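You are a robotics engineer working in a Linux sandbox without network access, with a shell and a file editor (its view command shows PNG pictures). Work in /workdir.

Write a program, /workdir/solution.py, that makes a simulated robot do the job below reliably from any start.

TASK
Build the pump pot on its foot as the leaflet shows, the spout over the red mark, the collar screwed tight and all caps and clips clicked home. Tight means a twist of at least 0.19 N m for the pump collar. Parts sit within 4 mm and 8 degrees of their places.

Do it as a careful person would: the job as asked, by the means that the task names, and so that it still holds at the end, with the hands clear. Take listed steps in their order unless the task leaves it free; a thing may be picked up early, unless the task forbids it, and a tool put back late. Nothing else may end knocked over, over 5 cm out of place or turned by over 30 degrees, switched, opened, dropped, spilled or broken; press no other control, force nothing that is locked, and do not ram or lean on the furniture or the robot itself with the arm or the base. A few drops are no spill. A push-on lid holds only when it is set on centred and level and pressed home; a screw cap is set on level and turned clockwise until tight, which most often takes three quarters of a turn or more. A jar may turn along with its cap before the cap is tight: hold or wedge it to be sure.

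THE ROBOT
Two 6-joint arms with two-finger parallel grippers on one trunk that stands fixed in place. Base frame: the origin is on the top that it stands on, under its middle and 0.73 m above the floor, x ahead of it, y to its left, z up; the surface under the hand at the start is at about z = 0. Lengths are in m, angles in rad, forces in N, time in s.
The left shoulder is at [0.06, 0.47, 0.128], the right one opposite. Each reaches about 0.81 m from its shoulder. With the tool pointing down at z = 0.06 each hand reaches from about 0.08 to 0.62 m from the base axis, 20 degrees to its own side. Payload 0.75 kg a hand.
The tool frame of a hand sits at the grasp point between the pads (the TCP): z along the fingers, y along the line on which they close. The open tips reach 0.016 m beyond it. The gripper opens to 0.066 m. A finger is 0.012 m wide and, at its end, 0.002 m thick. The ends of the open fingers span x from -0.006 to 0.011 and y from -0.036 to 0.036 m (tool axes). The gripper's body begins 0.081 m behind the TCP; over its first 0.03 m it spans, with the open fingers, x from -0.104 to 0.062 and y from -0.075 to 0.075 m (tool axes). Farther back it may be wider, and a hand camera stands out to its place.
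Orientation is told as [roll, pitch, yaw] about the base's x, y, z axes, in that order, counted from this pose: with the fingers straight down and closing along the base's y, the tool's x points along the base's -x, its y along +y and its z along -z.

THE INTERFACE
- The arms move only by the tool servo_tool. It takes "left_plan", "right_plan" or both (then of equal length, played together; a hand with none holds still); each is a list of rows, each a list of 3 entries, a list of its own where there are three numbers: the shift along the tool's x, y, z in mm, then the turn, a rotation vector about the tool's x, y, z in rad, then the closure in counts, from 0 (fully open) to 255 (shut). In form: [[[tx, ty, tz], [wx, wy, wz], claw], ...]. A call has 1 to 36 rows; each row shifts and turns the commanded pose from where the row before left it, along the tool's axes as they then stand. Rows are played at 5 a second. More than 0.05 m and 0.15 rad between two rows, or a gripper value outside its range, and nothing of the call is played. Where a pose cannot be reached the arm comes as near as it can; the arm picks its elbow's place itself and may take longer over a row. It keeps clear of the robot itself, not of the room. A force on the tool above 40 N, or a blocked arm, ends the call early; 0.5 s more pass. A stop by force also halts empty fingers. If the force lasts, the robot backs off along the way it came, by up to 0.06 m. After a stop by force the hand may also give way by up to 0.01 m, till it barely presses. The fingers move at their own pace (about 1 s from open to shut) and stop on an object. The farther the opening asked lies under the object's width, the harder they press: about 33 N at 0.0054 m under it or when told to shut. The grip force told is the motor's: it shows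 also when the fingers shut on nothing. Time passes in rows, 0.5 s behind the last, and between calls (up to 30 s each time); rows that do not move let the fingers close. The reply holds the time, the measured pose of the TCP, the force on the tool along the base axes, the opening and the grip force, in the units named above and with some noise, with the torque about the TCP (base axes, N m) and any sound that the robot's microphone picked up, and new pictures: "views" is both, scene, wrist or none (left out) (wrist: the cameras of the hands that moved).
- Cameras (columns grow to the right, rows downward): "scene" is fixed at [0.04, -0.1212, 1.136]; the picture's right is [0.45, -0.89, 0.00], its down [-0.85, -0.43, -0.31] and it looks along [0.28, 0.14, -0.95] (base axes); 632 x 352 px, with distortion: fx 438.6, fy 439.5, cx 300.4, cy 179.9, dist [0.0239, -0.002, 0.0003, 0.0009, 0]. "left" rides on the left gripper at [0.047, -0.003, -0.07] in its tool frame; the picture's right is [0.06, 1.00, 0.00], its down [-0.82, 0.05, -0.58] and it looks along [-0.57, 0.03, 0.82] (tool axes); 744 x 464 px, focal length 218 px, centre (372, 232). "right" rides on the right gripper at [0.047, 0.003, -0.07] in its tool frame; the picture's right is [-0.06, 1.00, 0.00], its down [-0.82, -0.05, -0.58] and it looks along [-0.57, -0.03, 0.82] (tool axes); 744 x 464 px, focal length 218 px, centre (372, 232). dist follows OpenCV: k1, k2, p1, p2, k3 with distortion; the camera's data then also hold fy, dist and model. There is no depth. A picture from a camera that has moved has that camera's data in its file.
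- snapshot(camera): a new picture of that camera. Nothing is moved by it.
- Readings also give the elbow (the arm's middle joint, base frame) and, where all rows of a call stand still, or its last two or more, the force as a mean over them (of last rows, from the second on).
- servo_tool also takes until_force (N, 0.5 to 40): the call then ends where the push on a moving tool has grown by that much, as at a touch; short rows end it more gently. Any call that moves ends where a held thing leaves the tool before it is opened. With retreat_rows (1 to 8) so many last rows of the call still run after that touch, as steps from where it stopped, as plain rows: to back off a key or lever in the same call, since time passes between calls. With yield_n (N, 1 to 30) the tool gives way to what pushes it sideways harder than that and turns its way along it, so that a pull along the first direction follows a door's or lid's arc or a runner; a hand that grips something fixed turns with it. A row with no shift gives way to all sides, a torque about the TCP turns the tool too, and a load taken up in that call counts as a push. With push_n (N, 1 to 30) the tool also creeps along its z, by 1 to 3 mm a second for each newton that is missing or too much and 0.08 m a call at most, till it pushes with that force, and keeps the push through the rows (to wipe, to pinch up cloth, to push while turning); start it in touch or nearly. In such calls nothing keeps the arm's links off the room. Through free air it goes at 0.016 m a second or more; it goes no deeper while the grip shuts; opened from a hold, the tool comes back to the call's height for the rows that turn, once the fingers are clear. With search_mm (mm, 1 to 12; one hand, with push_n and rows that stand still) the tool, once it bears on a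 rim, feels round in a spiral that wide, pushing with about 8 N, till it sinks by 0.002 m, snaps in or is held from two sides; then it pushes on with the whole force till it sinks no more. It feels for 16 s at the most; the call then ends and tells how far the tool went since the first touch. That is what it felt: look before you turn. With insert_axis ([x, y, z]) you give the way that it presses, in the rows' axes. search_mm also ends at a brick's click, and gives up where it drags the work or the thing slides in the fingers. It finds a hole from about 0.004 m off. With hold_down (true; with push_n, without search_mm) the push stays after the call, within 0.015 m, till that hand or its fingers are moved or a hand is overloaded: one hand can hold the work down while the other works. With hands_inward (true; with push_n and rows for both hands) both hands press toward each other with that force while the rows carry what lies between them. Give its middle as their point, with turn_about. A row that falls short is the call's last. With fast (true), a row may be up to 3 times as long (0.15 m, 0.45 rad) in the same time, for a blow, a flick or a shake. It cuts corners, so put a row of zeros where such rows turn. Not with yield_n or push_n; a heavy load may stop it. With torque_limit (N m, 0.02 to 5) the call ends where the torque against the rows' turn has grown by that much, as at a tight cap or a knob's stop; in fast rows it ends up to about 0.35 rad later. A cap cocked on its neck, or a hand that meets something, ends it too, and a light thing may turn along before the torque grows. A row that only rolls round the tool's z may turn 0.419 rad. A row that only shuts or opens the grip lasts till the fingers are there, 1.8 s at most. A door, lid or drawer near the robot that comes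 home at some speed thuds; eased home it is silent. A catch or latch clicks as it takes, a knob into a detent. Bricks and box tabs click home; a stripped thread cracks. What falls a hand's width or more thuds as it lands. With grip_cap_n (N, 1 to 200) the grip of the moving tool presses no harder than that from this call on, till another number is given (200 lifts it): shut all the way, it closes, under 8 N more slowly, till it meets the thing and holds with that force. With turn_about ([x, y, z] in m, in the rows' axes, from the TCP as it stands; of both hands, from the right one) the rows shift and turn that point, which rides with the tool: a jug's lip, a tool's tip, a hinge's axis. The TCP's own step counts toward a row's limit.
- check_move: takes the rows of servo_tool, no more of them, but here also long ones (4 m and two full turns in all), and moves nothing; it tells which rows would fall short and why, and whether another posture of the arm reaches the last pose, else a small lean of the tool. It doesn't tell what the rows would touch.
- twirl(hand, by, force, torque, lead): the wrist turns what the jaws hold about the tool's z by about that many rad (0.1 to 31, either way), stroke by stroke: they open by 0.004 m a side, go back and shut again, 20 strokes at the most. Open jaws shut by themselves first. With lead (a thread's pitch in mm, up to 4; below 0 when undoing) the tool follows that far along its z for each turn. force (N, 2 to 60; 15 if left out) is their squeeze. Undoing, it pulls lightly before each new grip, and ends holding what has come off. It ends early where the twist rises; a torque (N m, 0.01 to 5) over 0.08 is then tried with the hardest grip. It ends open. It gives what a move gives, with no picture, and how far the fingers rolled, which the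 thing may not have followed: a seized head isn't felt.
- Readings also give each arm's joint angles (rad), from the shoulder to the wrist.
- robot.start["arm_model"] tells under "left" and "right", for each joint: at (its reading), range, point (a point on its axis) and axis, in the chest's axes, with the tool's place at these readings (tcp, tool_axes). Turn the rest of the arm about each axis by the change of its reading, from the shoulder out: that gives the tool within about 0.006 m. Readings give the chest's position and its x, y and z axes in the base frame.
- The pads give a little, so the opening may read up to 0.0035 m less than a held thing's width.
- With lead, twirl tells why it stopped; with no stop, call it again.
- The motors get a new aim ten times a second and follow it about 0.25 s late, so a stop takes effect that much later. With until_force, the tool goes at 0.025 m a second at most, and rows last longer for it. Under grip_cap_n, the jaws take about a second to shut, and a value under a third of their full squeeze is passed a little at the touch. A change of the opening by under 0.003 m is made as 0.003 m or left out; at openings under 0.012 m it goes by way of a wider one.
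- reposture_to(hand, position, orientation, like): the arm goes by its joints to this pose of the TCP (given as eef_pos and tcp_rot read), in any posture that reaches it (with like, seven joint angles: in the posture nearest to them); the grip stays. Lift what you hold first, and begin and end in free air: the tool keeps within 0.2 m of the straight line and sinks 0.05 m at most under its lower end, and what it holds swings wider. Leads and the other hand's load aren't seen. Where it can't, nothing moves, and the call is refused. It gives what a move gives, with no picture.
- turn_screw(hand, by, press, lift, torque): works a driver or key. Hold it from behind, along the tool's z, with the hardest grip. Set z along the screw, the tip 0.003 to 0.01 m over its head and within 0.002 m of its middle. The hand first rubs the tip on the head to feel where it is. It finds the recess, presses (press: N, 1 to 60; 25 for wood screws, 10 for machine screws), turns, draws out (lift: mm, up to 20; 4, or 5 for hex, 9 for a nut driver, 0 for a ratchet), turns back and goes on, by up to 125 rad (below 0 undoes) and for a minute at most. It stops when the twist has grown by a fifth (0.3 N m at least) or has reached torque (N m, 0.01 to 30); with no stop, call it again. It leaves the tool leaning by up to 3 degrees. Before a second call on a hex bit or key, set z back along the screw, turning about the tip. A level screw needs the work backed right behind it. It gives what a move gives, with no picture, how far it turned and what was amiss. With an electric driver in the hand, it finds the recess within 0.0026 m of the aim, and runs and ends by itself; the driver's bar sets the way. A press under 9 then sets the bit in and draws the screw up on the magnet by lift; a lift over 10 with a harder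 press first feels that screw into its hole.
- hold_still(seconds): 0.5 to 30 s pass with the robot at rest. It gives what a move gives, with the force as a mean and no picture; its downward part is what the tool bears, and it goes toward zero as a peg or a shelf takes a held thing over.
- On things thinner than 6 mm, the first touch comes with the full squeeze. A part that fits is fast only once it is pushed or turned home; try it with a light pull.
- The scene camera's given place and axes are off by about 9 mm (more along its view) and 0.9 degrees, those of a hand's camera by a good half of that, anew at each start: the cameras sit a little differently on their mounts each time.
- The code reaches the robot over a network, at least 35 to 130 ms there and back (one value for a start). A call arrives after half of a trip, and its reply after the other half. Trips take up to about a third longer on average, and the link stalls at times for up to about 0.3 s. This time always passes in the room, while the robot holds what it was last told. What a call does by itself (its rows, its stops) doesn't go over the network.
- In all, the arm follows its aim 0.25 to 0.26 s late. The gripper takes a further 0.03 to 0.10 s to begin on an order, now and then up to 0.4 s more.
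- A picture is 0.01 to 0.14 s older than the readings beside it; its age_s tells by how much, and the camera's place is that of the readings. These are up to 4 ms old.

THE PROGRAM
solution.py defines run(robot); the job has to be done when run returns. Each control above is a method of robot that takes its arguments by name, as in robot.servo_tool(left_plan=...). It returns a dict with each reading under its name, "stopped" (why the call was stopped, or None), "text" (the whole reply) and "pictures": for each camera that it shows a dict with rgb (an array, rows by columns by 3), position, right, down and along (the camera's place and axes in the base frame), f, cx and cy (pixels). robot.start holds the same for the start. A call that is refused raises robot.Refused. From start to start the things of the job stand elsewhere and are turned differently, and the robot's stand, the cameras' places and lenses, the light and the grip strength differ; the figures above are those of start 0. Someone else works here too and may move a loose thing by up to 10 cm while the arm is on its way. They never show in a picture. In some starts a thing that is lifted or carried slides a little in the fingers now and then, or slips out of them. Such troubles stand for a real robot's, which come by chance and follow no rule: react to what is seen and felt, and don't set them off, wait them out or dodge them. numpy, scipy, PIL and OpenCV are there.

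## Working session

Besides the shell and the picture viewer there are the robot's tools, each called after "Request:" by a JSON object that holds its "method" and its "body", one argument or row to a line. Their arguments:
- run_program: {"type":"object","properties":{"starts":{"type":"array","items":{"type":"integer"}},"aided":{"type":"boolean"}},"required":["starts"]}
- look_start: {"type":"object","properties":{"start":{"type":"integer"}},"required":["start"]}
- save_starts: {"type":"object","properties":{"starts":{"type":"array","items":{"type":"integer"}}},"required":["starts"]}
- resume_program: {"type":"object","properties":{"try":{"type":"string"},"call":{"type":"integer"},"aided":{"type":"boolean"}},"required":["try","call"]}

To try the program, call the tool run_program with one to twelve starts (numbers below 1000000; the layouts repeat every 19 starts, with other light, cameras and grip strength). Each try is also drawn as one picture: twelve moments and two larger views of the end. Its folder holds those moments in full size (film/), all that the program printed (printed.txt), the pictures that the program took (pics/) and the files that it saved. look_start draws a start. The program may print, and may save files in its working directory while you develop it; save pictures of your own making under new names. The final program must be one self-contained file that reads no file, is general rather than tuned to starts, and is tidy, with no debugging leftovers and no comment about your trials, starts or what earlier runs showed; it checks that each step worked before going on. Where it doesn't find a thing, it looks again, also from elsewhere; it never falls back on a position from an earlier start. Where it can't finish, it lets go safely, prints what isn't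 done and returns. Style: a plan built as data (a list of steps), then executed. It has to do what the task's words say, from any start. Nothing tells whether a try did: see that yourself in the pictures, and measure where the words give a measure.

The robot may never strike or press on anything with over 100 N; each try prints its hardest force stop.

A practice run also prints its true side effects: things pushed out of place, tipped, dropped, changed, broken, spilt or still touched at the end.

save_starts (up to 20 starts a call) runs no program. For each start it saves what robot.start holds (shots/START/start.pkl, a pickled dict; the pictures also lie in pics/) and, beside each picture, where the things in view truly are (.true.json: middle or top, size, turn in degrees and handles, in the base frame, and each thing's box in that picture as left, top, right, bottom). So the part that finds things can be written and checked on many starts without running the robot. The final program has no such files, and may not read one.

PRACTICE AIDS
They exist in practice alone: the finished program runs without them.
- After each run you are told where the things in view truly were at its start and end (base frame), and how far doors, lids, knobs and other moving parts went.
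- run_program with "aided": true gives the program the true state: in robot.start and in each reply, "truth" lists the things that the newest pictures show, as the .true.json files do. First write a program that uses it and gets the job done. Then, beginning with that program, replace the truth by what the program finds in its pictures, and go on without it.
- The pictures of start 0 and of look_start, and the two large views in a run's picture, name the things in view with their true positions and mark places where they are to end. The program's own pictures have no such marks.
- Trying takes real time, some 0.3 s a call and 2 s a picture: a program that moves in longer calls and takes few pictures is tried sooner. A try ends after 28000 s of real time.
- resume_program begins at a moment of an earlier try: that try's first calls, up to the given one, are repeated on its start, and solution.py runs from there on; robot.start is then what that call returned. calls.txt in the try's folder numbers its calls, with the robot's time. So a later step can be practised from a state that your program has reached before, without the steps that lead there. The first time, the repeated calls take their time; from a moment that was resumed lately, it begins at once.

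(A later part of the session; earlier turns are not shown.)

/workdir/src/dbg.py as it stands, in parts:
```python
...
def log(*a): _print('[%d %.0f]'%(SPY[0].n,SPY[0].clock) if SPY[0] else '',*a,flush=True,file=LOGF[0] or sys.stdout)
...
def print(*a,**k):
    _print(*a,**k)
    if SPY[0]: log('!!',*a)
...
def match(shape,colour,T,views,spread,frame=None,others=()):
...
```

```bash
cd /workdir; cat src/dbg.py m1.py rp.py lg
```

```text
# ======== development harness
import pickle, os, time, sys, traceback
np.set_printoptions(precision=1,suppress=True,linewidth=200)
NAMES={'turntable foot':'foot','wide glass liner':'glass liner','pump bellows':'bellows','pump spring':'spring','pot shoulder':'shoulder','pouring spout':'spout','pump collar':'collar','carrying handle':'handle','handle rest':'handle holder','tube stand':'riser stand'}
class Spy:
    def __init__(s,r,n=0): LOGF[0]=open('log.txt','w');s.r=r;s.start=r.start;s.Refused=r.Refused;s.n=n;s.clock=r.start.get('clock',0);s.truth={};s.seen=set();s.note(r.start)
    def note(s,d):
        if d.get('truth'): s.seen=set()
        for t in d.get('truth') or []:
            o=s.truth.get(NAMES.get(t['name'],t['name']))
            if o and SPY[0] and norm(np.array(o['centre'])-t['centre'])>.012 and (max(o['centre'][2],t['centre'][2])<.03 or t['name'] in('wide glass liner','pot shoulder','carrying handle','tube stand','steel jacket') and t['centre'][2]<.075) and abs(o['centre'][2]-t['centre'][2])<.003: log('MOVED',t['name'],o['centre'],t['centre'])
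            s.truth[NAMES.get(t['name'],t['name'])]=t;s.seen.add(NAMES.get(t['name'],t['name']))
    def __getattr__(s,k):
        def f(**kw):
            assert s.clock<LIMIT[0],'dev time limit';assert not os.path.exists('/workdir/STOP'),'dev stop';d=getattr(s.r,k)(**kw);s.n+=1;s.clock=d.get('clock',s.clock);s.note(d)
            for l in d['text'].split('\n'):
                if not l.startswith(('left_','right_','chest','clock','left joints','right joints','taken','stops so','every row')) and l.strip(): log('  >>',l[:200])
            return d
        return f
LIMIT=[2200];SPY=[None];LOGF=[None]
def log(*a): _print('[%d %.0f]'%(SPY[0].n,SPY[0].clock) if SPY[0] else '',*a,flush=True,file=LOGF[0] or sys.stdout)
_print=print
def print(*a,**k):
    _print(*a,**k)
    if SPY[0]: log('!!',*a)
def dmm(T): x=untwist(T);return '%s° %smm'%(np.degrees(x[:3]),x[3:]*1e3)
def nameof(shape): return next((n for n,p in PARTS.items() if p.shape is shape),'?')
def overlay(v,shape,Ts,others=(),n=300,half=None):
    P=apply(Ts[-1],shape.middle);a=P-v.T[:3,3];D=norm(a);a=a/D;r=unit(np.cross(v.T[:3,1],a));d=np.cross(a,r);half=half or min(shape.radius*1.25+.008,D*1.3)
    uu,vv=np.meshgrid(*[np.linspace(-half,half,n)]*2);m=v.project(P+uu[...,None]*r+vv[...,None]*d).astype('f')
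    im=np.ascontiguousarray((255*(cv2.remap(v.rgb,m[...,0],m[...,1],cv2.INTER_CUBIC)[...,::-1]/255.)**.65).astype('uint8'))
    for T,c in zip(Ts[::-1],((0,255,0),(255,0,255))):
        Xp=v.outline(shape,T,others,max(3,half/D*v.f/14))[0]-v.T[:3,3]
        for w in (np.c_[Xp@r,Xp@d]/(Xp@a)[:,None]*D/half+1)/2*(n-1): cv2.circle(im,tuple((np.clip(w,-99,999)*16).astype(int).tolist()),13,c,-1,cv2.LINE_AA,4)
    return im
def vsave(v):
    if not hasattr(v,'tag'):
        v.tag='%04d'%SPY[0].n+'_%d'%FITS[0];cv2.imwrite('fits/v%s.png'%v.tag,v.rgb)
    return dict(tag=v.tag,f=v.f,centre=v.centre,side=v.arm.side,q=v.q,width=v.width,balls=v.balls,errors=v.arm.errors,mount=v.arm.mount,table=v.arm.table)
_match=match;FITS=[0];QUIET=[0]
def match(shape,colour,T,views,spread,frame=None,others=()):
    r=_match(shape,colour,T,views,spread,frame,others)
    if QUIET[0] or not SPY[0]: return r
    n=nameof(shape);t=SPY[0].truth.get(n) if n in SPY[0].seen else None;FITS[0]+=1;tag='%04d_%03d_%s'%(SPY[0].n,FITS[0],n.replace(' ',''))
    F=pose(position=apply(T,shape.middle)) if frame is None else frame;who=[f.name for f in traceback.extract_stack() if f.name in('approach','take','sight','check_home','put_down','align','ease_down')][-1:]
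    log('fit',*who,n,'hand' if frame is not None else '','m%.2f c%.2f n%d'%(r.match,r.colour,r.count),'moved',dmm(inv(F)@r.T@inv(T)@F),'mid',apply(r.T,shape.middle)*1e3,'tilt %.1f'%np.degrees(tilt_of(r.T)),*(['true',np.array(t['centre'])*1e3,t['tilt'],t['yaw']] if t else []))
    os.makedirs('fits',exist_ok=True)
    for k,v in enumerate(views[-1:]):
        im=overlay(v,shape,[r.T],others);cv2.putText(im,tag+' %.2f'%r.quality,(2,12),0,.42,(0,0,255));cv2.imwrite('fits/%s.jpg'%tag,im)
    pickle.dump((n,T,[vsave(v) for v in views],spread,frame,[(nameof(s),a) for s,a in others],r.T,t),open('fits/%s.pkl'%tag,'wb'))
    return r
def hush(cls,name):
    f=getattr(cls,name)
    def g(*a,**k):
        QUIET[0]+=1
        try: return f(*a,**k)
        finally: QUIET[0]-=1
    setattr(cls,name,g)
hush(Eyes,'survey');hush(Eyes,'review');hush(Eyes,'find_again')
def trace(cls,name,show=lambda *a,**k:''):
    f=getattr(cls,name)
    def g(*a,**k):
        r=f(*a,**k)
        if SPY[0]: log(name,show(r,*a,**k))
        return r
    setattr(cls,name,g)
trace(Scene,'next_move',lambda r,s,n,*a,**k:'%s %s w%.0f cost %.1f pitch %.0f stop %s'%(n,r[0].arm.side,r[0].width*1e3,r[0].cost,np.degrees(np.pi-tilt_of(r[0].grasp)),None if r[1] is None else r[1][:2,3]*1e3))
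trace(Eyes,'find',lambda r,s,n,*a,**k:'%s m%.2f c%.2f %s tilt %.0f %s'%(n,r.match,r.colour,apply(r.T,PARTS[n].shape.middle)*1e3,np.degrees(tilt_of(r.T)),SPY[0].truth.get(n,{}).get('centre','')))
trace(Eyes,'review',lambda r,s,*a:s.scene.doubts or '')
trace(Arm,'jaws',lambda r,s,*a,**k:'%s %.1f'%(s.side,s.width*1e3))
trace(Arm,'settle',lambda r,s,T,point=PAD,*a,**k:str((apply(s.tool(),point)-apply(T,point))*1e3)+' %.1f°'%np.degrees(norm(untwist(inv(T)@s.tool())[:3])))
_play=Arm.play;WATCH=[None]
def play(s,aims,*a,**k):
    r=_play(s,aims,*a,**k)
    if WATCH[0]: G,g=WATCH[0];log('   at',(apply(s.tool(),g)-apply(G,g))*1e3,'%.1f°'%np.degrees(norm(untwist(inv(G)@s.tool())[:3])),'F',s.force,'w%.1f'%(s.width*1e3))
    return r
Arm.play=play
_lower=Job.lower
def lower(s,arm,T,point,force,*a,**k):
    WATCH[0]=(T,point)
    try: r=_lower(s,arm,T,point,force,*a,**k)
    finally: WATCH[0]=None
    log('lower',force,(apply(arm.tool(),point)-apply(T,point))*1e3,'F',arm.force);return r
Job.lower=lower
_check=Job.check_home
def check_home(s,step,arm):
    try: _check(s,step,arm)
    except Trouble as e:
        t=SPY[0].truth.get(step.part);G=s.place_of(step);m=apply(G,PARTS[step.part].shape.middle)
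        if t and abs(t['centre'][2]-m[2])<.004 and norm(np.array(t['centre'])-m)<.015:
            print('FALSE ALARM',e);s.scene.at[step.part]=G;s.scene.doubts.discard(step.part)
        else: raise
Job.check_home=check_home
def save(job,tag):
    sc=job.scene;S=dict(n=SPY[0].n,at=sc.at,pot=sc.pot,doubts=sc.doubts,held={a.side:v for a,v in sc.held.items()},arms=[{k:v for k,v in a.__dict__.items() if k!='robot'} for a in sc.arms])
    pickle.dump(S,open('ck_%s.pkl'%tag,'wb'));log('== checkpoint',tag,*(['TRUE',*[np.array(SPY[0].truth[n]['centre'])*1e3 for n in sc.pot[-1:] if n in SPY[0].truth]]))
def restore(robot,path):
    S=pickle.load(open(path,'rb'));SPY[0]=Spy(robot,S['n']);job=Job.__new__(Job);arms=[]
    for d in S['arms']: a=Arm.__new__(Arm);a.__dict__.update(d);a.robot=SPY[0];arms.append(a)
    sc=job.scene=Scene(arms);job.eyes=Eyes(sc);job.failures=0;sc.at,sc.pot,sc.doubts=S['at'],S['pot'],S['doubts'];sc.room=[(ROOM,sc.at['shelf']),(LEAFLET,sc.at['shelf'])]
    sc.held={a:S['held'][a.side] for a in arms if a.side in S['held']};return job
def devrun(robot,ck=None,first=0,last=99):
    if ck: job=restore(robot,ck)
    else: SPY[0]=Spy(robot);job=Job(SPY[0])
    try:
        for k,step in list(enumerate(PLAN))[first:last+1]:
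            log('=====',k,step.action,step.part)
            if not job.carry_out(step): print('GAVE UP',k,step.action,step.part);break
            save(job,k)
        else: print('BUILT')
        job.finish()
    except Exception: log(traceback.format_exc());raise


def run(robot):
    devrun(robot)
# replay of saved fits
import sol,pickle,glob,cv2,numpy as np,os
from sol import *
def arm_of(d):
    a=Arm.__new__(Arm);a.side=d['side'];a.sign=-1 if a.side=='left' else 1;a.shoulder=np.array([.06,-.47*a.sign,.128]);a.errors=d['errors'];a.mount=d['mount'];a.table=d['table'];a.q=d['q'];a.width=d['width'];return a
def view_of(folder,d):
    return View(dict(rgb=cv2.imread(folder+'/v%s.png'%d['tag']),f=d['f'],cx=d['centre'][0]+.5,cy=d['centre'][1]+.5),arm_of(d),d['balls'])
def loadfit(p):
    n,T,vs,spread,frame,others,R,t=pickle.load(open(p,'rb'))
    return n,T,[view_of(os.path.dirname(p),d) for d in vs],spread,frame,[(PARTS[k].shape,a) for k,a in others if k in PARTS],R,t
import json
def job_at(run,ck):
    class R: start={};Refused=Exception
    cwd=os.getcwd();os.chdir('/tmp');job=restore(R(),os.path.join(cwd,'runs',run,'ck_%s.pkl'%ck));os.chdir(cwd);sol.SPY[0]=None;sol.LOGF[0]=None;return job
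def pic_view(job,path,width=.012):
    d=json.load(open(path+'.json'));arm=job.scene.arms[path.endswith('right')];d['rgb']=cv2.imread(path+'.png')[...,::-1].copy()
    arm.q=arm.solve(camera_pose(d)@inv(arm.mount));arm.width=width;o=job.scene.other(arm)
    balls=[np.column_stack(one.balls(one.q, hand_balls(one.width))) for one in (arm, o)]
    return View(d,arm,balls[0][:4])
def pics_after(run,call,n):
    L=sorted((int(os.path.basename(p).split('_')[0]),p[:-4]) for p in glob.glob('runs/%s/pics/*.png'%run));return [p for k,p in L if k>call][:n]
def pics_after_ck(job,run,n):
    L=pics_after(run,0,9999);cams=[(a.links(a.q)[2]@a.mount)[:3,3] for a in job.scene.arms if abs(a.q-a.home).max()>.1]
    k=max(i for i,p in enumerate(L) if min(norm(np.array(json.load(open(p+'.json'))['position'])-c) for c in cams)<.0006);return L[k+1:k+1+n]
#!/bin/bash
# ./lg RUN from to [a] : short log (calls from..to); a = with 'at' lines
f=runs/$1/log.txt
awk -v a=$2 -v b=$3 '{n=substr($1,2)+0; if(n>=a&&n<=b) print}' $f | grep -v "] settle\|] jaws\|] review $" | { [ -n "$4" ] && cat || grep -v "   at "; } | awk '{k=$1 $3 $4 $5; if($3=="fit"&&k==p) next; p=k; print}' | sed -e 's/  */ /g' -e 's/\[ /[/g' -e 's/ fit / /' | cut -c1-160
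```

```bash
cd /workdir; cat t22.py t23.py; ./lg 035_start32 325 372; ls runs/035_start32/fits | grep -E "^03(3[5-9]|4[0-9])" | grep pkl
```

```text
import re,glob,collections,numpy as np,sys
R=collections.defaultdict(list)
for f in sorted(glob.glob('runs/%s_*/log.txt'%sys.argv[1])):
    G=collections.OrderedDict()
    for l in open(f):
        m=re.match(r'\[(\d+) \d+\] fit (\w+) (.*?) hand m([\d.]+) c([\d.]+) n(\d+)',l)
        if m: G.setdefault((m[1],m[2],m[3]),[]).append((float(m[4]),float(m[5])))
    for (c,w,n),v in G.items():
        b=max(v[:2],key=lambda a:a[0]*a[1]);R[n].append((b[0],b[1],f[14:16]+':'+c+w[0],len(v)))
for n,v in R.items():
    v.sort();print('%-12s'%n,len(v),'med %.2f'%v[len(v)//2][0],'colour med %.2f'%np.median([a[1] for a in v]),' '.join('%.2f/%.2f(%s)'%a[:3] for a in v[:6]))
import re,glob,collections,numpy as np,sys
for f in sorted(glob.glob('runs/%s_*/log.txt'%sys.argv[1])):
    G=collections.OrderedDict()
    for l in open(f):
        m=re.match(r'\[(\d+) \d+\] fit (\w+) (.*?) hand m([\d.]+) c([\d.]+) n(\d+) moved \[(.*?)\]° \[(.*?)\]mm mid \[(.*?)\] tilt (\S+)(?: true \[(.*?)\] (\S+))?',l)
        if m: G.setdefault((m[1],m[2],m[3]),[]).append(m)
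    for (c,w,n),v in G.items():
        q=[float(m[4])*float(m[5])*(1.15 if i==0 else 1) for i,m in enumerate(v)];k=int(np.argmax(q));m=v[k];A=lambda s:np.array(s.split(),float)
        err=A(m[9])-A(m[11]) if m[11] else np.zeros(3)
        if k>1 or abs(A(m[7])).max()>8 or abs(A(m[8])).max()>3 or abs(err).max()>10: print(f[14:16],c,w,n,k,'m',m[4],A(m[7]).round().tolist(),A(m[8]).round().tolist(),'err',err.round().tolist(),'tilt',m[10],m[12])
[326 417] approach steel jacket m0.70 c0.95 n394 moved [-0.5 0.6 -0.1]° [0.8 0.4 0.7]mm mid [148.3 48.4 65.2] tilt 0.2 true [151. 45. 65.] 0 -27.0
[330 420] approach steel jacket m0.70 c0.96 n426 moved [-0. 0.1 -0. ]° [0. -0.3 0.4]mm mid [148.3 48. 65.5] tilt 0.3 true [151. 45. 65.] 0 -27.0
[340 429] take steel jacket hand m0.26 c0.78 n379 moved [0.6 1.5 -0.4]° [0.3 -0.1 0.1]mm mid [148. 42. 103.] tilt 2.9 true [151. 39. 88.] 1 -25.0
[343 438] sight steel jacket hand m0.34 c0.89 n368 moved [0.2 -0.7 0.4]° [-0.2 -0.1 -0.2]mm mid [250.5 -62.7 263. ] tilt 1.3 true [221. -43. 255.] 30 -122.0
[343 438] sight bottom pan m0.47 c0.42 n97 moved [0.1 0.3 0. ]° [-0.5 -3.5 1.4]mm mid [251.1 -65.1 31.4] tilt 0.3 true [254. -63. 30.] 0 -41.0
[348 446] sight steel jacket hand m0.37 c0.88 n272 moved [-0.9 0.5 1.2]° [-1.1 -0.1 0.1]mm mid [253.8 -63.8 127. ] tilt 1.5 true [218. -42. 120.] 34 -121.0
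[348 446] sight bottom pan m0.75 c0.14 n38 moved [0.4 0.5 -0. ]° [3.8 2.5 0.1]mm mid [254.9 -62.6 30.1] tilt 0.7 true [254. -63. 30.] 1 -42.0
[352 451] >> heard: pop
[354 452] lower 4 [2.8 1.2 29. ] F [4.7 -3.3 20.1]
[357 454] sight steel jacket hand m0.32 c0.85 n243 moved [-1.2 0.9 1.6]° [-1.4 -0.1 -0.2]mm mid [252. -67.7 115. ] tilt 0.4 true [216. -39. 115.] 40 -124.0
[357 454] sight bottom pan m0.17 c0.03 n47 moved [0.1 0.2 -0. ]° [2.2 2.2 -0.1]mm mid [253.2 -62.8 29.9] tilt 0.2 true [251. -61. 37.] 16 -48.0
[363 461] lower 4 [1.1 -0.7 28.6] F [4.5 -2.8 19.2]
[365 463] sight steel jacket hand m0.34 c0.87 n264 moved [-2.3 0.5 1.1]° [-0.9 -0.5 0.3]mm mid [251.1 -66.6 116.3] tilt 1.4 true [212. -39. 116.] 39 -122.0
[365 463] sight bottom pan m0.13 c0.01 n31 moved [-0. -0.1 0. ]° [0.8 -0.2 -0. ]mm mid [251.9 -65.3 30. ] tilt 0.1 true [250. -60. 37.] 16 -48.0
[372 469] lower 4 [1.6 2. 30.6] F [2.7 -1.9 13.5]
0340_086_steeljacket.pkl
0340_087_steeljacket.pkl
0340_088_steeljacket.pkl
0340_089_steeljacket.pkl
0340_090_steeljacket.pkl
0340_091_steeljacket.pkl
0340_092_steeljacket.pkl
0340_093_steeljacket.pkl
0343_094_steeljacket.pkl
0343_095_steeljacket.pkl
0343_096_steeljacket.pkl
0343_097_steeljacket.pkl
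0343_098_steeljacket.pkl
0343_099_steeljacket.pkl
0343_100_steeljacket.pkl
0343_101_steeljacket.pkl
0343_102_bottompan.pkl
0348_103_steeljacket.pkl
0348_104_steeljacket.pkl
0348_105_steeljacket.pkl
0348_106_steeljacket.pkl
0348_107_steeljacket.pkl
0348_108_steeljacket.pkl
0348_109_steeljacket.pkl
0348_110_steeljacket.pkl
0348_111_bottompan.pkl
```

```bash
cd /workdir; grep -n "pop" runs/035_start*/log.txt | head; n=$(grep "pop" runs/035_start19/log.txt | head -1 | sed 's/\[\([0-9]*\).*/\1/'); ./lg 035_start19 $((n-25)) $((n+40)) a
```

```text
runs/035_start19/log.txt:1059:[1351 1663]   >> heard: pop
runs/035_start32/log.txt:259:[352 451]   >> heard: pop
runs/035_start36/log.txt:600:[835 1114]   >> heard: pop
[1326 1643] at [0.6 -1.5 15.7] 0.3° F [3.8 -7.2 4.6] w13.0
[1327 1644] at [0.6 -0.8 15. ] 0.3° F [3.8 -6.8 3.9] w13.0
[1328 1645] at [0.5 -0.6 13.9] 0.3° F [4.3 -7.4 5. ] w13.0
[1329 1645] at [0.8 -1.1 12. ] 0.4° F [3.8 -6.4 5. ] w13.0
[1330 1646] at [0.9 -1. 12.1] 0.6° F [3.8 -6.1 6.2] w13.0
[1331 1647] at [-1.3 0.9 11.5] 0.4° F [-2.1 3.3 1.8] w13.0
[1332 1648] at [-1.2 0.7 11.4] 0.3° F [-0.4 3. 7.1] w13.0
[1332 1648] lower 4 [-1.2 0.7 11.4] F [-0.4 3. 7.1]
[1335 1650] shoulder m0.70 c0.85 n277 moved [0.3 0.7 -0.3]° [-0.8 -0.3 0.1]mm mid [269.4 21.2 181.3] tilt 0.7 true [270. 22. 181.] 0 -90.0
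[1335 1650] handle hand m0.85 c0.73 n240 moved [0.1 0.4 -0.2]° [-0.4 -0.2 0.1]mm mid [269.2 21.4 249.6] tilt 0.6
[1340 1654] at [-0.5 -0.6 15.6] 0.2° F [5.2 -7.5 4.2] w13.0
[1341 1655] at [-0.8 -0.5 13.7] 0.2° F [4.2 -6.8 3.2] w13.0
[1342 1656] at [0.1 -0.8 12.1] 0.2° F [3.7 -6.4 3.9] w13.0
[1343 1656] at [0.4 -0.2 12.4] 0.4° F [4.8 -7.3 4.5] w13.0
[1344 1657] at [0.4 -0.2 12.5] 0.6° F [3.4 -5.9 6. ] w13.0
[1345 1658] at [-0.5 0.4 12.1] 0.3° F [-2.9 7. 0.9] w13.0
[1346 1659] at [-0.6 0.7 12. ] 0.3° F [-2.1 3.1 3.4] w13.0
[1347 1660] at [-0.5 1.1 11.2] 0.1° F [-3. 4.2 4. ] w13.0
[1348 1660] at [-0.1 0.2 9.7] 0.1° F [1. -2.4 12.3] w13.0
[1349 1661] at [-0.1 -1.6 8.2] 0.3° F [0.6 -1.3 11.4] w13.0
[1350 1662] at [0.3 -2.8 7. ] 0.5° F [2.3 -6.6 15.3] w13.0
[1351 1663] >> heard: pop
[1351 1663] at [0.5 -1.3 1. ] 0.1° F [0.9 -1.8 11.7] w13.0
[1352 1664] at [0.1 0.1 1. ] 0.3° F [4.1 -5.6 8.3] w13.0
[1352 1664] lower 4 [0.1 0.1 1. ] F [4.1 -5.6 8.3]
[1353 1664] at [0.4 0. 1.1] 0.4° F [3.5 -5.2 4.2] w13.0
[1354 1665] at [0.7 -0.5 0.9] 0.6° F [0.8 0. 7.6] w13.0
[1355 1666] at [0.5 -0.4 0.8] 0.5° F [-0.2 0.4 10.9] w13.0
[1356 1667] at [0.4 -0.2 0.8] 0.5° F [1.2 -1.6 12.5] w13.0
[1357 1667] at [-0.1 0.4 0.3] 0.4° F [-1.4 1.1 16.3] w13.0
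[1358 1668] at [-0.4 0.8 0.3] 0.3° F [1.5 -2.5 20.8] w13.0
[1359 1669] at [-0.4 0.9 0.2] 0.3° F [2.2 -4.6 24.2] w13.0
[1360 1670] >> heard: snap
[1360 1670] at [-0.9 1.1 -0.6] 0.1° F [2.5 -4.1 29.5] w13.0
[1360 1670] lower 30 [-0.9 1.1 -0.6] F [2.5 -4.1 29.5]
[1366 1681] == checkpoint 18 TRUE
[1366 1681] ===== 19 align handle
[1375 1705] align foot m0.79 c0.76 n386 moved [-0.1 0.1 0.1]° [-1.1 -0.6 1.6]mm mid [262.2 21.3 17.4] tilt 0.2 true [264. 22. 16.] 0 -89.0
[1375 1705] align shoulder m0.65 c0.88 n372 moved [0.7 0.4 0. ]° [-0.3 0.2 0.3]mm mid [269.8 21.7 181.5] tilt 0.4 true [270. 23. 181.] 0 -89.0
[1375 1705] align handle m0.80 c0.85 n327 moved [-0.1 -0. 0.4]° [-0.3 0.8 -0.4]mm mid [269.9 21.9 227.1] tilt 0.1
[1375 1705] align error 0.4111668010128331
[1375 1705] == checkpoint 19 TRUE
[1375 1705] !! BUILT
```

```bash
cd /workdir; ls runs/035_start19; cat runs/035_start19/printed.txt; ./lg 035_start19 1290 1334 a | head -70; grep -n "heard" runs/035_start19/log.txt
```

```text
calls.txt
ck_0.pkl
ck_1.pkl
ck_10.pkl
ck_11.pkl
ck_12.pkl
ck_13.pkl
ck_14.pkl
ck_15.pkl
ck_16.pkl
ck_17.pkl
ck_18.pkl
ck_19.pkl
ck_2.pkl
ck_3.pkl
ck_4.pkl
ck_5.pkl
ck_6.pkl
ck_7.pkl
ck_8.pkl
ck_9.pkl
film
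film.png
fits
log.txt
pics
printed.txt
solution.py
fit steel jacket: the steel jacket is not where it was
fit trim band: the trim band does not sit right in the hand
BUILT
[1296 1602] take handle hand m0.72 c0.81 n273 moved [0.1 1.7 -0. ]° [0.3 -0.1 0.3]mm mid [396.2 97.9 133.2] tilt 3.0
[1299 1612] sight handle hand m0.58 c0.79 n273 moved [-0.3 0.6 0.4]° [0.1 -0.1 -0.1]mm mid [221.2 20.1 256.1] tilt 1.1
[1299 1612] sight shoulder m0.76 c0.31 n21 moved [-0. -1.4 0.2]° [-0.5 2.2 -0. ]mm mid [268.8 22.9 181.1] tilt 1.6 true [270. 22. 181.] 0 -90.0
[1305 1618] sight handle hand m0.58 c0.86 n273 moved [-0.2 -0.3 0.3]° [-0.1 0. 0.4]mm mid [270.4 20. 255.1] tilt 0.4
[1305 1618] sight shoulder m0.72 c0.53 n64 moved [0.7 0.9 -0.5]° [1.6 0.3 0.7]mm mid [270.8 21. 181.8] tilt 0.9 true [270. 22. 181.] 0 -90.0
[1309 1628] shoulder m0.70 c0.87 n301 moved [0.2 0.2 -0. ]° [-1.8 0.1 0.5]mm mid [268.4 21.6 181.7] tilt 0.4 true [270. 22. 181.] 0 -90.0
[1309 1628] handle hand m0.88 c0.64 n224 moved [0. -3.2 -0. ]° [1.8 0.1 -2.2]mm mid [270.5 19.2 249.7] tilt 3.3
[1311 1630] at [0.5 -1. 14.7] 0.1° F [0.8 -1.5 3.2] w13.0
[1312 1631] at [1.1 -1.1 12.6] 0.2° F [4.9 -7.1 4. ] w13.0
[1313 1632] at [1.4 -1.3 12.2] 0.4° F [4. -7.2 4.8] w13.0
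[1314 1632] at [1.4 -1.4 12.1] 0.7° F [5.3 -6.1 6.3] w13.0
[1315 1633] at [0.4 -1.5 12.1] 0.6° F [1.8 -1.4 8.6] w13.0
[1315 1633] lower 4 [0.4 -1.5 12.1] F [1.8 -1.4 8.6]
[1318 1636] sight handle hand m0.53 c0.80 n273 moved [-0.6 2.9 0.6]° [-0.5 -0.3 -0.4]mm mid [269.8 23.9 255.8] tilt 2.9
[1318 1636] sight shoulder m0.80 c0.53 n73 moved [-0. 0.6 -0.3]° [0.4 0. 0.8]mm mid [270.6 21.5 182. ] tilt 0.8 true [270. 22. 181.] 0 -90.0
[1321 1639] shoulder m0.68 c0.85 n275 moved [0.3 0.5 -1.1]° [-1.2 0. 0.3]mm mid [269. 21.5 181.4] tilt 0.5 true [270. 22. 181.] 0 -90.0
[1321 1639] handle hand m0.86 c0.60 n220 moved [0.1 -2.7 -0.1]° [-0.4 -0.1 1.3]mm mid [271. 16.8 246.9] tilt 2.3
[1326 1643] at [0.6 -1.5 15.7] 0.3° F [3.8 -7.2 4.6] w13.0
[1327 1644] at [0.6 -0.8 15. ] 0.3° F [3.8 -6.8 3.9] w13.0
[1328 1645] at [0.5 -0.6 13.9] 0.3° F [4.3 -7.4 5. ] w13.0
[1329 1645] at [0.8 -1.1 12. ] 0.4° F [3.8 -6.4 5. ] w13.0
[1330 1646] at [0.9 -1. 12.1] 0.6° F [3.8 -6.1 6.2] w13.0
[1331 1647] at [-1.3 0.9 11.5] 0.4° F [-2.1 3.3 1.8] w13.0
[1332 1648] at [-1.2 0.7 11.4] 0.3° F [-0.4 3. 7.1] w13.0
[1332 1648] lower 4 [-1.2 0.7 11.4] F [-0.4 3. 7.1]
112:[173 237]   >> heard: snap
404:[515 676]   >> heard: thud
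589:[665 865]   >> heard: snap
600:[674 872]   >> heard: snap
762:[846 1070]   >> heard: snap
987:[1272 1574]   >> heard: snap
1059:[1351 1663]   >> heard: pop
1070:[1360 1670]   >> heard: snap
```

```bash
cd /workdir; cat > t25.py <<'E'
import re,glob,sys,numpy as np
want=sys.argv[2]
for f in sorted(glob.glob('runs/%s_*/log.txt'%sys.argv[1])):
    step='';tr=[]
    for l in open(f):
        m=re.match(r'\[(\d+) \d+\] ===== \d+ (.*)',l)
        if m: step=m[2].strip()
        m=re.match(r'\[(\d+) \d+\]\s+at \[(.*?)\] (\S+)° F \[(.*?)\]',l)
        if m: tr.append('%.1f:%.0f'%(float(m[2].split()[2]),float(m[4].split()[2])))
        if 'heard' in l: tr.append(l.split('heard:')[1].strip().upper())
        m=re.match(r'\[(\d+) \d+\] lower (\d+) \[(.*?)\]',l)
        if m:
            if want in step and m[2]!='3': print(f[14:16],m[1],'L'+m[2],np.array(m[3].split()[:2],float),' '.join(tr))
            tr=[]
E
python t25.py 035 "fit handle"
```

```text
19 1315 L4 [ 0.4 -1.5] 14.7:3 12.6:4 12.2:5 12.1:6 12.1:9
19 1332 L4 [-1.2  0.7] 15.7:5 15.0:4 13.9:5 12.0:5 12.1:6 11.5:2 11.4:7
19 1352 L4 [0.1 0.1] 15.6:4 13.7:3 12.1:4 12.4:4 12.5:6 12.1:1 12.0:3 11.2:4 9.7:12 8.2:11 7.0:15 POP 1.0:12 1.0:8
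19 1360 L30 [-0.9  1.1] 1.1:4 0.9:8 0.8:11 0.8:12 0.3:16 0.3:21 0.2:24 SNAP -0.6:30
21 1360 L4 [ 0.3 -1.5] 20.3:4 19.0:5 16.9:4 13.9:4 10.7:6 9.8:6 9.3:6 7.2:5 3.9:4 1.2:5 0.9:8
21 1366 L30 [ 1.2 -1. ] 0.7:9 0.3:9 0.3:16 0.2:16 0.1:22 SNAP -0.9:29
22 1262 L4 [ 0.4 -1.5] 18.1:2 14.5:7 13.6:9 13.5:2 13.5:8
22 1280 L4 [ 0.3 -1. ] 15.0:4 14.6:3 13.3:5 13.7:5 13.3:10
22 1304 L4 [-0.4 -0. ] 21.0:3 19.8:3 18.6:-1 17.4:2 12.3:4 10.7:4 6.5:3 4.4:4 2.2:4 2.2:5 1.6:-1 1.6:1 1.5:4 1.5:10
22 1311 L30 [-1.9  0.4] 1.6:4 1.6:6 1.5:6 1.3:8 1.3:12 1.2:17 SNAP 0.9:15
25 1153 L4 [ 0.4 -1.2] 16.4:4 13.5:4 12.4:5 12.2:6 12.2:4 12.3:8
25 1173 L4 [2.1 0.6] 16.0:3 12.7:5 11.6:5 11.3:5 11.3:3 9.0:4 6.6:5 3.5:4 2.2:8 2.1:8
25 1182 L30 [0.7 1.3] 2.1:3 2.1:2 2.1:6 2.0:10 1.9:11 1.9:16 1.8:20 1.5:20 SNAP 0.7:28
26 1296 L4 [ 0.  -0.5] 19.0:2 17.5:3 13.9:4 12.8:4 11.7:4 10.1:4 9.2:6 8.8:6 5.4:1 1.6:2 -0.1:5 -0.5:8
26 1306 L30 [0.1 1. ] -0.6:3 -0.7:7 -0.8:8 -0.7:10 -0.9:19 -0.9:19 -0.9:18 -0.9:20 -1.1:19 SNAP -1.9:23
28 1325 L4 [-0.4  0.2] 14.9:2 14.4:5 13.9:6 13.0:7 9.0:3 4.7:3 4.2:7
28 1332 L30 [-0.3 -0.5] 4.3:6 4.2:5 4.2:12 4.1:15 4.0:20 4.0:21 SNAP 3.0:22
29 1252 L4 [-0.4 -0.4] 12.6:4 12.2:6 11.1:7 6.1:5 2.2:6 2.1:6 2.0:3 1.9:-1 1.7:13
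29 1259 L30 [-1.1  0.9] 1.8:9 1.8:16 1.5:15 1.6:12 1.5:20 1.6:14 SNAP 0.4:24
30 1346 L4 [-0.  -0.4] 13.1:4 11.8:5 11.7:4 9.8:3 5.4:-0 2.4:3 2.1:6 2.1:6 1.9:10
30 1354 L30 [-1.1  0.8] 1.9:11 2.0:9 1.9:7 1.9:12 1.9:10 1.8:16 1.7:25 SNAP 0.8:25
34 1479 L4 [ 1. -2.] 14.2:3 12.0:3 12.5:4 8.2:2 6.1:2 3.5:2 2.6:8 2.4:12
34 1485 L30 [0.  0.8] 2.4:7 2.4:10 2.4:13 2.2:14 2.3:22 SNAP 1.3:22
35 1360 L4 [ 0.  -1.1] 17.0:3 12.9:4 11.7:5 11.9:5 11.8:6 11.9:7
35 1376 L4 [ 0.2 -0.3] 16.5:2 12.7:1 11.0:4 10.9:5 10.7:6 10.5:7
35 1392 L4 [2.3 0.7] 15.4:4 13.3:4 11.2:4 9.9:4 8.9:4 4.8:3 2.4:4 0.6:4 -0.1:9
35 1403 L30 [1.3 0.9] -0.1:2 -0.1:5 -0.1:2 -0.1:3 -0.2:9 -0.4:8 -0.5:18 -0.6:20 -0.6:20 -0.7:24 SNAP -1.3:28
```

```bash
cd /workdir; python t25.py 035 "fit" | grep " L4 " | python -c "
import sys,re
for l in sys.stdin:
    t=re.findall(r'(-?[\d.]+):(-?\d+)',l)
    if any(float(f)>=10.5 for z,f in t[:-1]): print(l.strip())
"; echo; python t25.py 035 "fit spout"; echo;  python t25.py 035 "fit shoulder"
```

```text
19 1352 L4 [0.1 0.1] 15.6:4 13.7:3 12.1:4 12.4:4 12.5:6 12.1:1 12.0:3 11.2:4 9.7:12 8.2:11 7.0:15 POP 1.0:12 1.0:8
22 233 L4 [ 0.2 -0.2] 17.1:2 16.8:2 13.9:2 12.3:2 11.1:2 8.0:3 5.5:2 2.3:1 -0.5:4 -0.7:6 -2.4:14 -2.6:11
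25 520 L4 [1.1 0.8] 14.2:4 11.8:4 11.1:-1 11.2:2 10.0:-1 9.8:2 9.3:1 8.4:3 4.1:3 2.1:13 2.1:14
32 464 L4 [0.1 3.5] 26.9:2 24.9:3 23.7:3 21.7:5 20.9:4 19.2:3 16.3:2 13.5:2 10.7:4 7.8:4 4.9:3 1.6:3 0.6:12 0.5:15
34 127 L4 [-0.7  0.2] 18.1:-1 18.2:-1 17.9:1 15.5:-0 6.4:-1 1.0:2 -0.9:11 -1.3:15
35 240 L4 [-0.5 -0. ] 19.1:-0 16.9:2 16.1:-1 15.4:-0 13.0:2 11.6:3 9.1:3 7.0:1 5.2:2 4.2:2 -0.1:2 -2.2:13 -2.3:11
35 387 L4 [1.6 0.4] 23.5:1 21.5:1 20.5:1 18.9:6 15.5:1 11.8:1 8.4:2 5.1:2 1.5:2 0.4:6 -0.5:11 -0.7:13
36 1175 L4 [0.3 0.4] 9.9:13 9.9:15
36 1254 L4 [ 1.4 -0.1] 15.2:5 13.5:4 13.1:4 11.3:4 11.7:-2 11.3:-4 10.0:11 10.0:15

19 827 L4 [-0.2 -0.5] 10.8:2 9.4:3 9.2:4 9.2:6 9.0:13
19 841 L4 [-0.4 -0.4] 10.6:3 9.0:3 7.6:2 5.7:2 4.3:2 2.0:3 1.9:5 1.8:7
19 846 L25 [-3.1 -0. ] 1.6:7 1.3:10 0.6:13 0.5:14 SNAP -0.4:18
21 783 L4 [-0.1 -0.1] 10.7:3 10.4:2 10.2:2 6.6:3 3.3:2 2.3:4 2.3:6 2.1:7
21 789 L25 [-0.1 -1.8] 1.9:12 1.9:9 1.5:15 1.5:11 1.4:16 SNAP 0.4:14
22 754 L4 [-0.4 -0.3] 11.6:3 7.7:3 4.9:4 1.6:4 1.5:5 1.3:6 1.0:10
22 757 L25 [-1.6  0.1] 0.9:11 0.5:15 SNAP -0.2:10
25 687 L4 [-0.5 -1.1] 10.9:3 8.1:3 5.0:4 2.1:3 1.8:5 1.8:5 1.6:6 1.5:6 1.4:10
25 691 L25 [-2.3 -0.7] 1.3:6 1.1:10 0.9:11 SNAP 0.1:17
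26 672 L4 [ 0.8 -0. ] 13.2:-2 11.0:3 8.8:3 7.3:2 6.0:3 4.3:2 2.7:5 2.4:7
26 681 L25 [2. 0.] 2.4:4 2.0:6 1.8:9 1.7:14 1.6:18 1.5:20 1.4:25 1.2:28 1.1:30
26 686 L25 [ 1.3 -0. ] 1.4:10 1.5:11 1.5:10 1.3:13 SNAP 0.7:20
28 794 L4 [-1.1 -1.4] 11.3:3 10.3:3 8.0:2 6.2:3 5.0:3 1.5:6 1.0:14
28 797 L25 [-2.2 -1. ] 0.9:15 0.9:10 SNAP -0.6:18
29 739 L4 [-0.5 -0.5] 12.0:3 12.0:3 9.4:8 9.4:8
29 752 L4 [-0.8  0.4] 9.5:4 6.8:3 5.8:1 4.2:3 2.5:8 2.1:12
29 756 L25 [-3.  -0.3] 2.1:8 1.9:11 1.4:16 SNAP 0.3:19
30 736 L4 [-0.7  0.9] 11.7:3 9.3:2 9.2:4 4.7:3 2.1:8 1.8:13
30 739 L25 [-0.8  0.4] 1.6:14 1.6:14 SNAP 0.5:16
34 836 L4 [-0.6  0.2] 16.5:3 14.9:-1 12.8:3 12.6:2 10.1:3 8.2:3 5.0:2 2.1:4 2.1:4 1.9:2 1.9:7
34 849 L25 [ 3.1 -0.6] 1.9:1 1.9:9 1.8:7 1.7:14 0.7:17 0.7:22 0.6:14 0.4:26 0.4:26 0.4:22 0.1:22 -0.0:25 -0.6:34
34 860 L25 [ 2.5 -1.3] 0.4:2 0.5:2 0.3:4 0.4:6 0.4:11 0.2:11 -0.4:16 -0.4:19 -0.2:26 -0.4:24 -0.5:31
34 986 L4 [-0.1 -0.1] 10.0:2 10.0:4 4.4:1 2.0:2 1.6:4 1.7:2 1.6:6 1.5:6 SNAP 0.5:14
35 844 L4 [ 0.5 -0.1] 12.4:3 10.9:2 9.6:3 6.6:3 5.9:2 3.5:3 1.2:7 1.0:13
35 848 L25 [0.9 0.5] 0.9:12 0.8:13 0.6:14 SNAP -0.2:14
36 805 L4 [ 1.1 -0.2] 6.3:3 1.9:4 1.3:5 1.3:5 1.6:-2 1.4:0 1.2:1 1.0:3 0.8:4 0.5:14
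36 812 L25 [ 1.2 -0.2] 0.5:11 0.4:17 0.4:19 0.5:20 0.5:16 0.4:14 SNAP -0.2:21
36 881 L4 [ 1.5 -0.5] 16.2:7
36 890 L4 [0.3 0. ] 15.3:8
36 900 L4 [ 1.7 -1.8] 14.1:6 14.3:7
36 908 L4 [ 0.8 -0.1] 13.7:4 13.3:8
36 917 L4 [-0.7  0.6] 12.9:8
36 921 L4 [ 1. -1.] 13.7:8
36 931 L4 [-0.4 -0.1] 13.3:7
36 941 L4 [0.1 0.7] 11.1:6 11.3:6 11.2:7
36 948 L4 [ 0.5 -0.2] 10.9:11
36 957 L4 [ 1.  -0.8] 13.5:4 10.8:5 10.9:6 11.0:7
36 971 L4 [1.  0.7] 12.3:4 10.4:6 10.7:6 10.8:-2 10.4:4 10.1:4 10.1:14
36 981 L4 [-0.2 -0.4] 12.0:5 11.7:3 11.8:4 10.5:5 10.6:2 10.7:4 10.4:11
36 988 L4 [0.1 0.2] 11.9:5 10.4:5 10.6:5 10.5:7
36 999 L4 [ 0.3 -0.2] 12.3:4 12.3:4 12.2:4 10.6:4 10.6:7
36 1008 L4 [ 1.6 -0.1] 13.5:6 11.0:5 10.9:-1 11.2:1 10.5:17
36 1021 L4 [1.2 0.2] 12.6:3 10.7:5 10.8:4 10.5:4 10.5:4 10.5:5 10.3:9
36 1053 L4 [0.8 0.8] 15.4:1 15.1:-4 10.1:10 10.2:14
36 1065 L4 [0.  0.8] 11.3:2 9.6:5 9.7:1 9.8:7
36 1078 L4 [-0.4 -0. ] 10.3:3 9.8:4 9.7:5 9.8:6 9.8:3 9.8:4 9.6:8
36 1086 L4 [0.5 1.1] 13.0:0 12.0:3 9.9:4 9.5:12
36 1100 L4 [-0.1 -0.5] 12.5:5 11.8:4 9.9:5 10.0:6 10.1:7
36 1109 L4 [-0.4 -0.4] 9.9:5 9.9:6 10.3:7
36 1116 L4 [-0.2 -0.3] 10.0:4 10.0:6 9.8:12
36 1125 L4 [-0.5  0.6] 10.1:5 10.4:6 10.5:7
36 1135 L4 [ 0.5 -1.2] 10.0:4 10.0:4 10.0:6 9.9:7
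36 1148 L4 [0.6 0.7] 12.9:4 10.6:4 10.2:6 10.4:5 10.1:4 9.8:1 9.6:16
36 1158 L4 [-0.2 -0.2] 11.6:4 11.1:5 10.1:6 10.2:6 9.9:13
36 1168 L4 [-0.7 -0.2] 9.7:5 10.2:5 10.3:6 10.2:-2 10.2:-1 10.1:2 10.0:9
36 1175 L4 [0.3 0.4] 9.9:13 9.9:15
36 1189 L4 [ 0.1 -0. ] 10.1:6 10.6:-5 10.6:4 10.4:4 10.1:-2 9.9:14
36 1200 L4 [ 0.3 -0.4] 12.7:5 12.5:4 11.2:4 11.2:4 11.0:4 10.2:-0 10.0:7
36 1212 L4 [ 0.1 -1. ] 12.6:5 12.5:5 10.5:6 10.4:6 10.5:-0 10.5:7
36 1254 L4 [ 1.4 -0.1] 15.2:5 13.5:4 13.1:4 11.3:4 11.7:-2 11.3:-4 10.0:11 10.0:15
36 1270 L4 [1.1 0.6] 14.3:2 13.4:4 13.3:4 12.6:4 10.4:5 10.4:5 10.4:0 10.1:-1 9.7:17
36 1275 L4 [1.3 0.7] 9.8:8 9.8:14
36 1287 L4 [1.1 0.9] 10.0:4 10.0:5 10.2:5 10.5:-1 10.2:-1 9.9:14

19 659 L4 [0.3 0.8] 13.0:1 11.8:3 11.2:2 8.6:3 8.1:0 5.8:3 2.5:2 1.8:11
19 665 L32 [-0.4 -0.7] 2.0:10 1.9:13 1.7:14 1.6:15 1.2:20 SNAP 0.1:22
19 674 L32 [-0.4 -0.6] 0.9:5 0.9:-0 1.0:3 0.8:3 0.7:7 0.6:8 0.5:18 0.4:21 SNAP -0.5:17
21 616 L4 [2.7 1.6] 15.5:2 14.7:2 14.7:2 10.8:2 9.9:2 8.7:5 7.8:2 2.5:2 1.8:6 1.6:11
21 622 L32 [ 0.5 -1.2] 1.7:9 1.7:9 1.4:12 1.1:16 1.0:18 SNAP -0.1:18
21 629 L32 [ 0.7 -1.5] 0.6:7 0.5:9 0.5:11 0.3:15 0.1:20 0.0:19 SNAP -1.0:26
22 525 L4 [ 1.6 -1.7] 16.3:2 14.7:3 12.5:2 11.1:3 9.2:3 6.1:3 3.4:1 2.1:6 2.0:6 1.8:7
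22 532 L32 [-0.2  0.4] 1.8:5 1.8:7 1.7:10 1.7:12 1.2:15 1.4:16 SNAP 0.4:23
22 533 L32 [0.5 0.9] SNAP -0.2:4
25 520 L4 [1.1 0.8] 14.2:4 11.8:4 11.1:-1 11.2:2 10.0:-1 9.8:2 9.3:1 8.4:3 4.1:3 2.1:13 2.1:14
25 531 L32 [ 0.3 -1.7] 2.1:-0 2.1:6 2.0:4 1.9:4 1.9:9 2.0:12 1.8:11 1.8:15 1.6:15 1.3:20 SNAP, SNAP -1.2:24
26 513 L4 [0.2 0.1] 14.5:2 13.7:3 12.0:2 8.6:2 6.2:2 2.6:3 2.1:13
26 518 L32 [ 1. -1.] 1.8:15 1.7:18 1.6:19 1.4:22 SNAP 0.6:22
26 524 L32 [ 0.6 -0.6] 0.8:14 0.8:14 0.8:14 0.7:17 0.6:21 SNAP -0.5:24
28 594 L4 [ 0.8 -2.2] 14.8:4 12.8:-1 11.9:2 8.9:3 7.9:2 5.3:2 2.5:4 2.3:7
28 601 L32 [-0.1 -0.1] 2.1:8 1.6:7 0.9:8 -0.2:11 -0.4:16 -0.4:20 SNAP -1.4:21
28 608 L32 [ 0.  -0.1] -1.0:5 -1.1:7 -1.4:11 -1.4:15 -1.4:17 -1.4:21 SNAP -2.3:22
29 577 L4 [-0.3 -0.1] 17.1:1 15.2:2 12.7:2 9.5:2 8.6:1 7.0:1 2.8:3 2.6:5 2.4:9
29 585 L32 [0.4 0.1] 2.5:5 2.5:0 2.4:2 2.3:8 2.1:7 2.0:10 1.9:15 SNAP, SNAP -0.3:24
30 532 L4 [ 1.1 -0.3] 13.9:2 13.0:2 10.9:1 10.3:2 10.1:1 8.3:1 4.5:2 3.6:1 2.1:6 1.8:8
30 538 L32 [ 0.1 -1.8] 1.7:4 1.7:7 1.6:8 1.5:13 1.4:17 SNAP 0.3:16
30 544 L32 [ 0.6 -1.1] 0.6:6 0.4:9 0.4:10 0.3:16 0.1:21 SNAP -0.2:15
34 525 L4 [-0.2 -0.1] 15.6:3 13.2:2 11.7:0 9.6:3 8.6:2 6.4:1 3.0:2 2.7:3 2.7:4 2.6:-0 2.4:2 2.3:3 2.3:7
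34 533 L32 [-0.3  0.2] 2.5:0 2.6:0 2.3:8 2.2:12 2.1:18 2.0:14 1.9:17 SNAP, SNAP -0.1:23
35 576 L4 [0.4 0.6] 15.0:2 13.5:3 11.2:3 8.7:3 6.5:1 2.2:1 1.6:3 1.5:9
35 581 L32 [-0.6 -1.5] 1.4:7 1.3:12 1.2:14 1.3:17 SNAP 0.0:18
35 587 L32 [-0.2 -1.1] 0.0:7 0.3:10 0.2:15 0.3:18 0.1:19 SNAP -0.9:25
36 595 L4 [0.4 0. ] 16.1:2 15.3:2 13.4:3 11.9:3 8.0:3 5.2:2 2.8:2 1.3:4 1.3:5 1.1:4 1.0:6 0.9:10
36 601 L32 [0.9 0.4] 1.0:6 0.9:8 0.8:9 0.7:16 0.5:20 SNAP -0.5:22
36 608 L32 [-1.2 -0.6] -0.3:11 -0.4:13 -0.5:15 -0.5:17 -0.6:20 -0.7:25 SNAP -1.8:23
```

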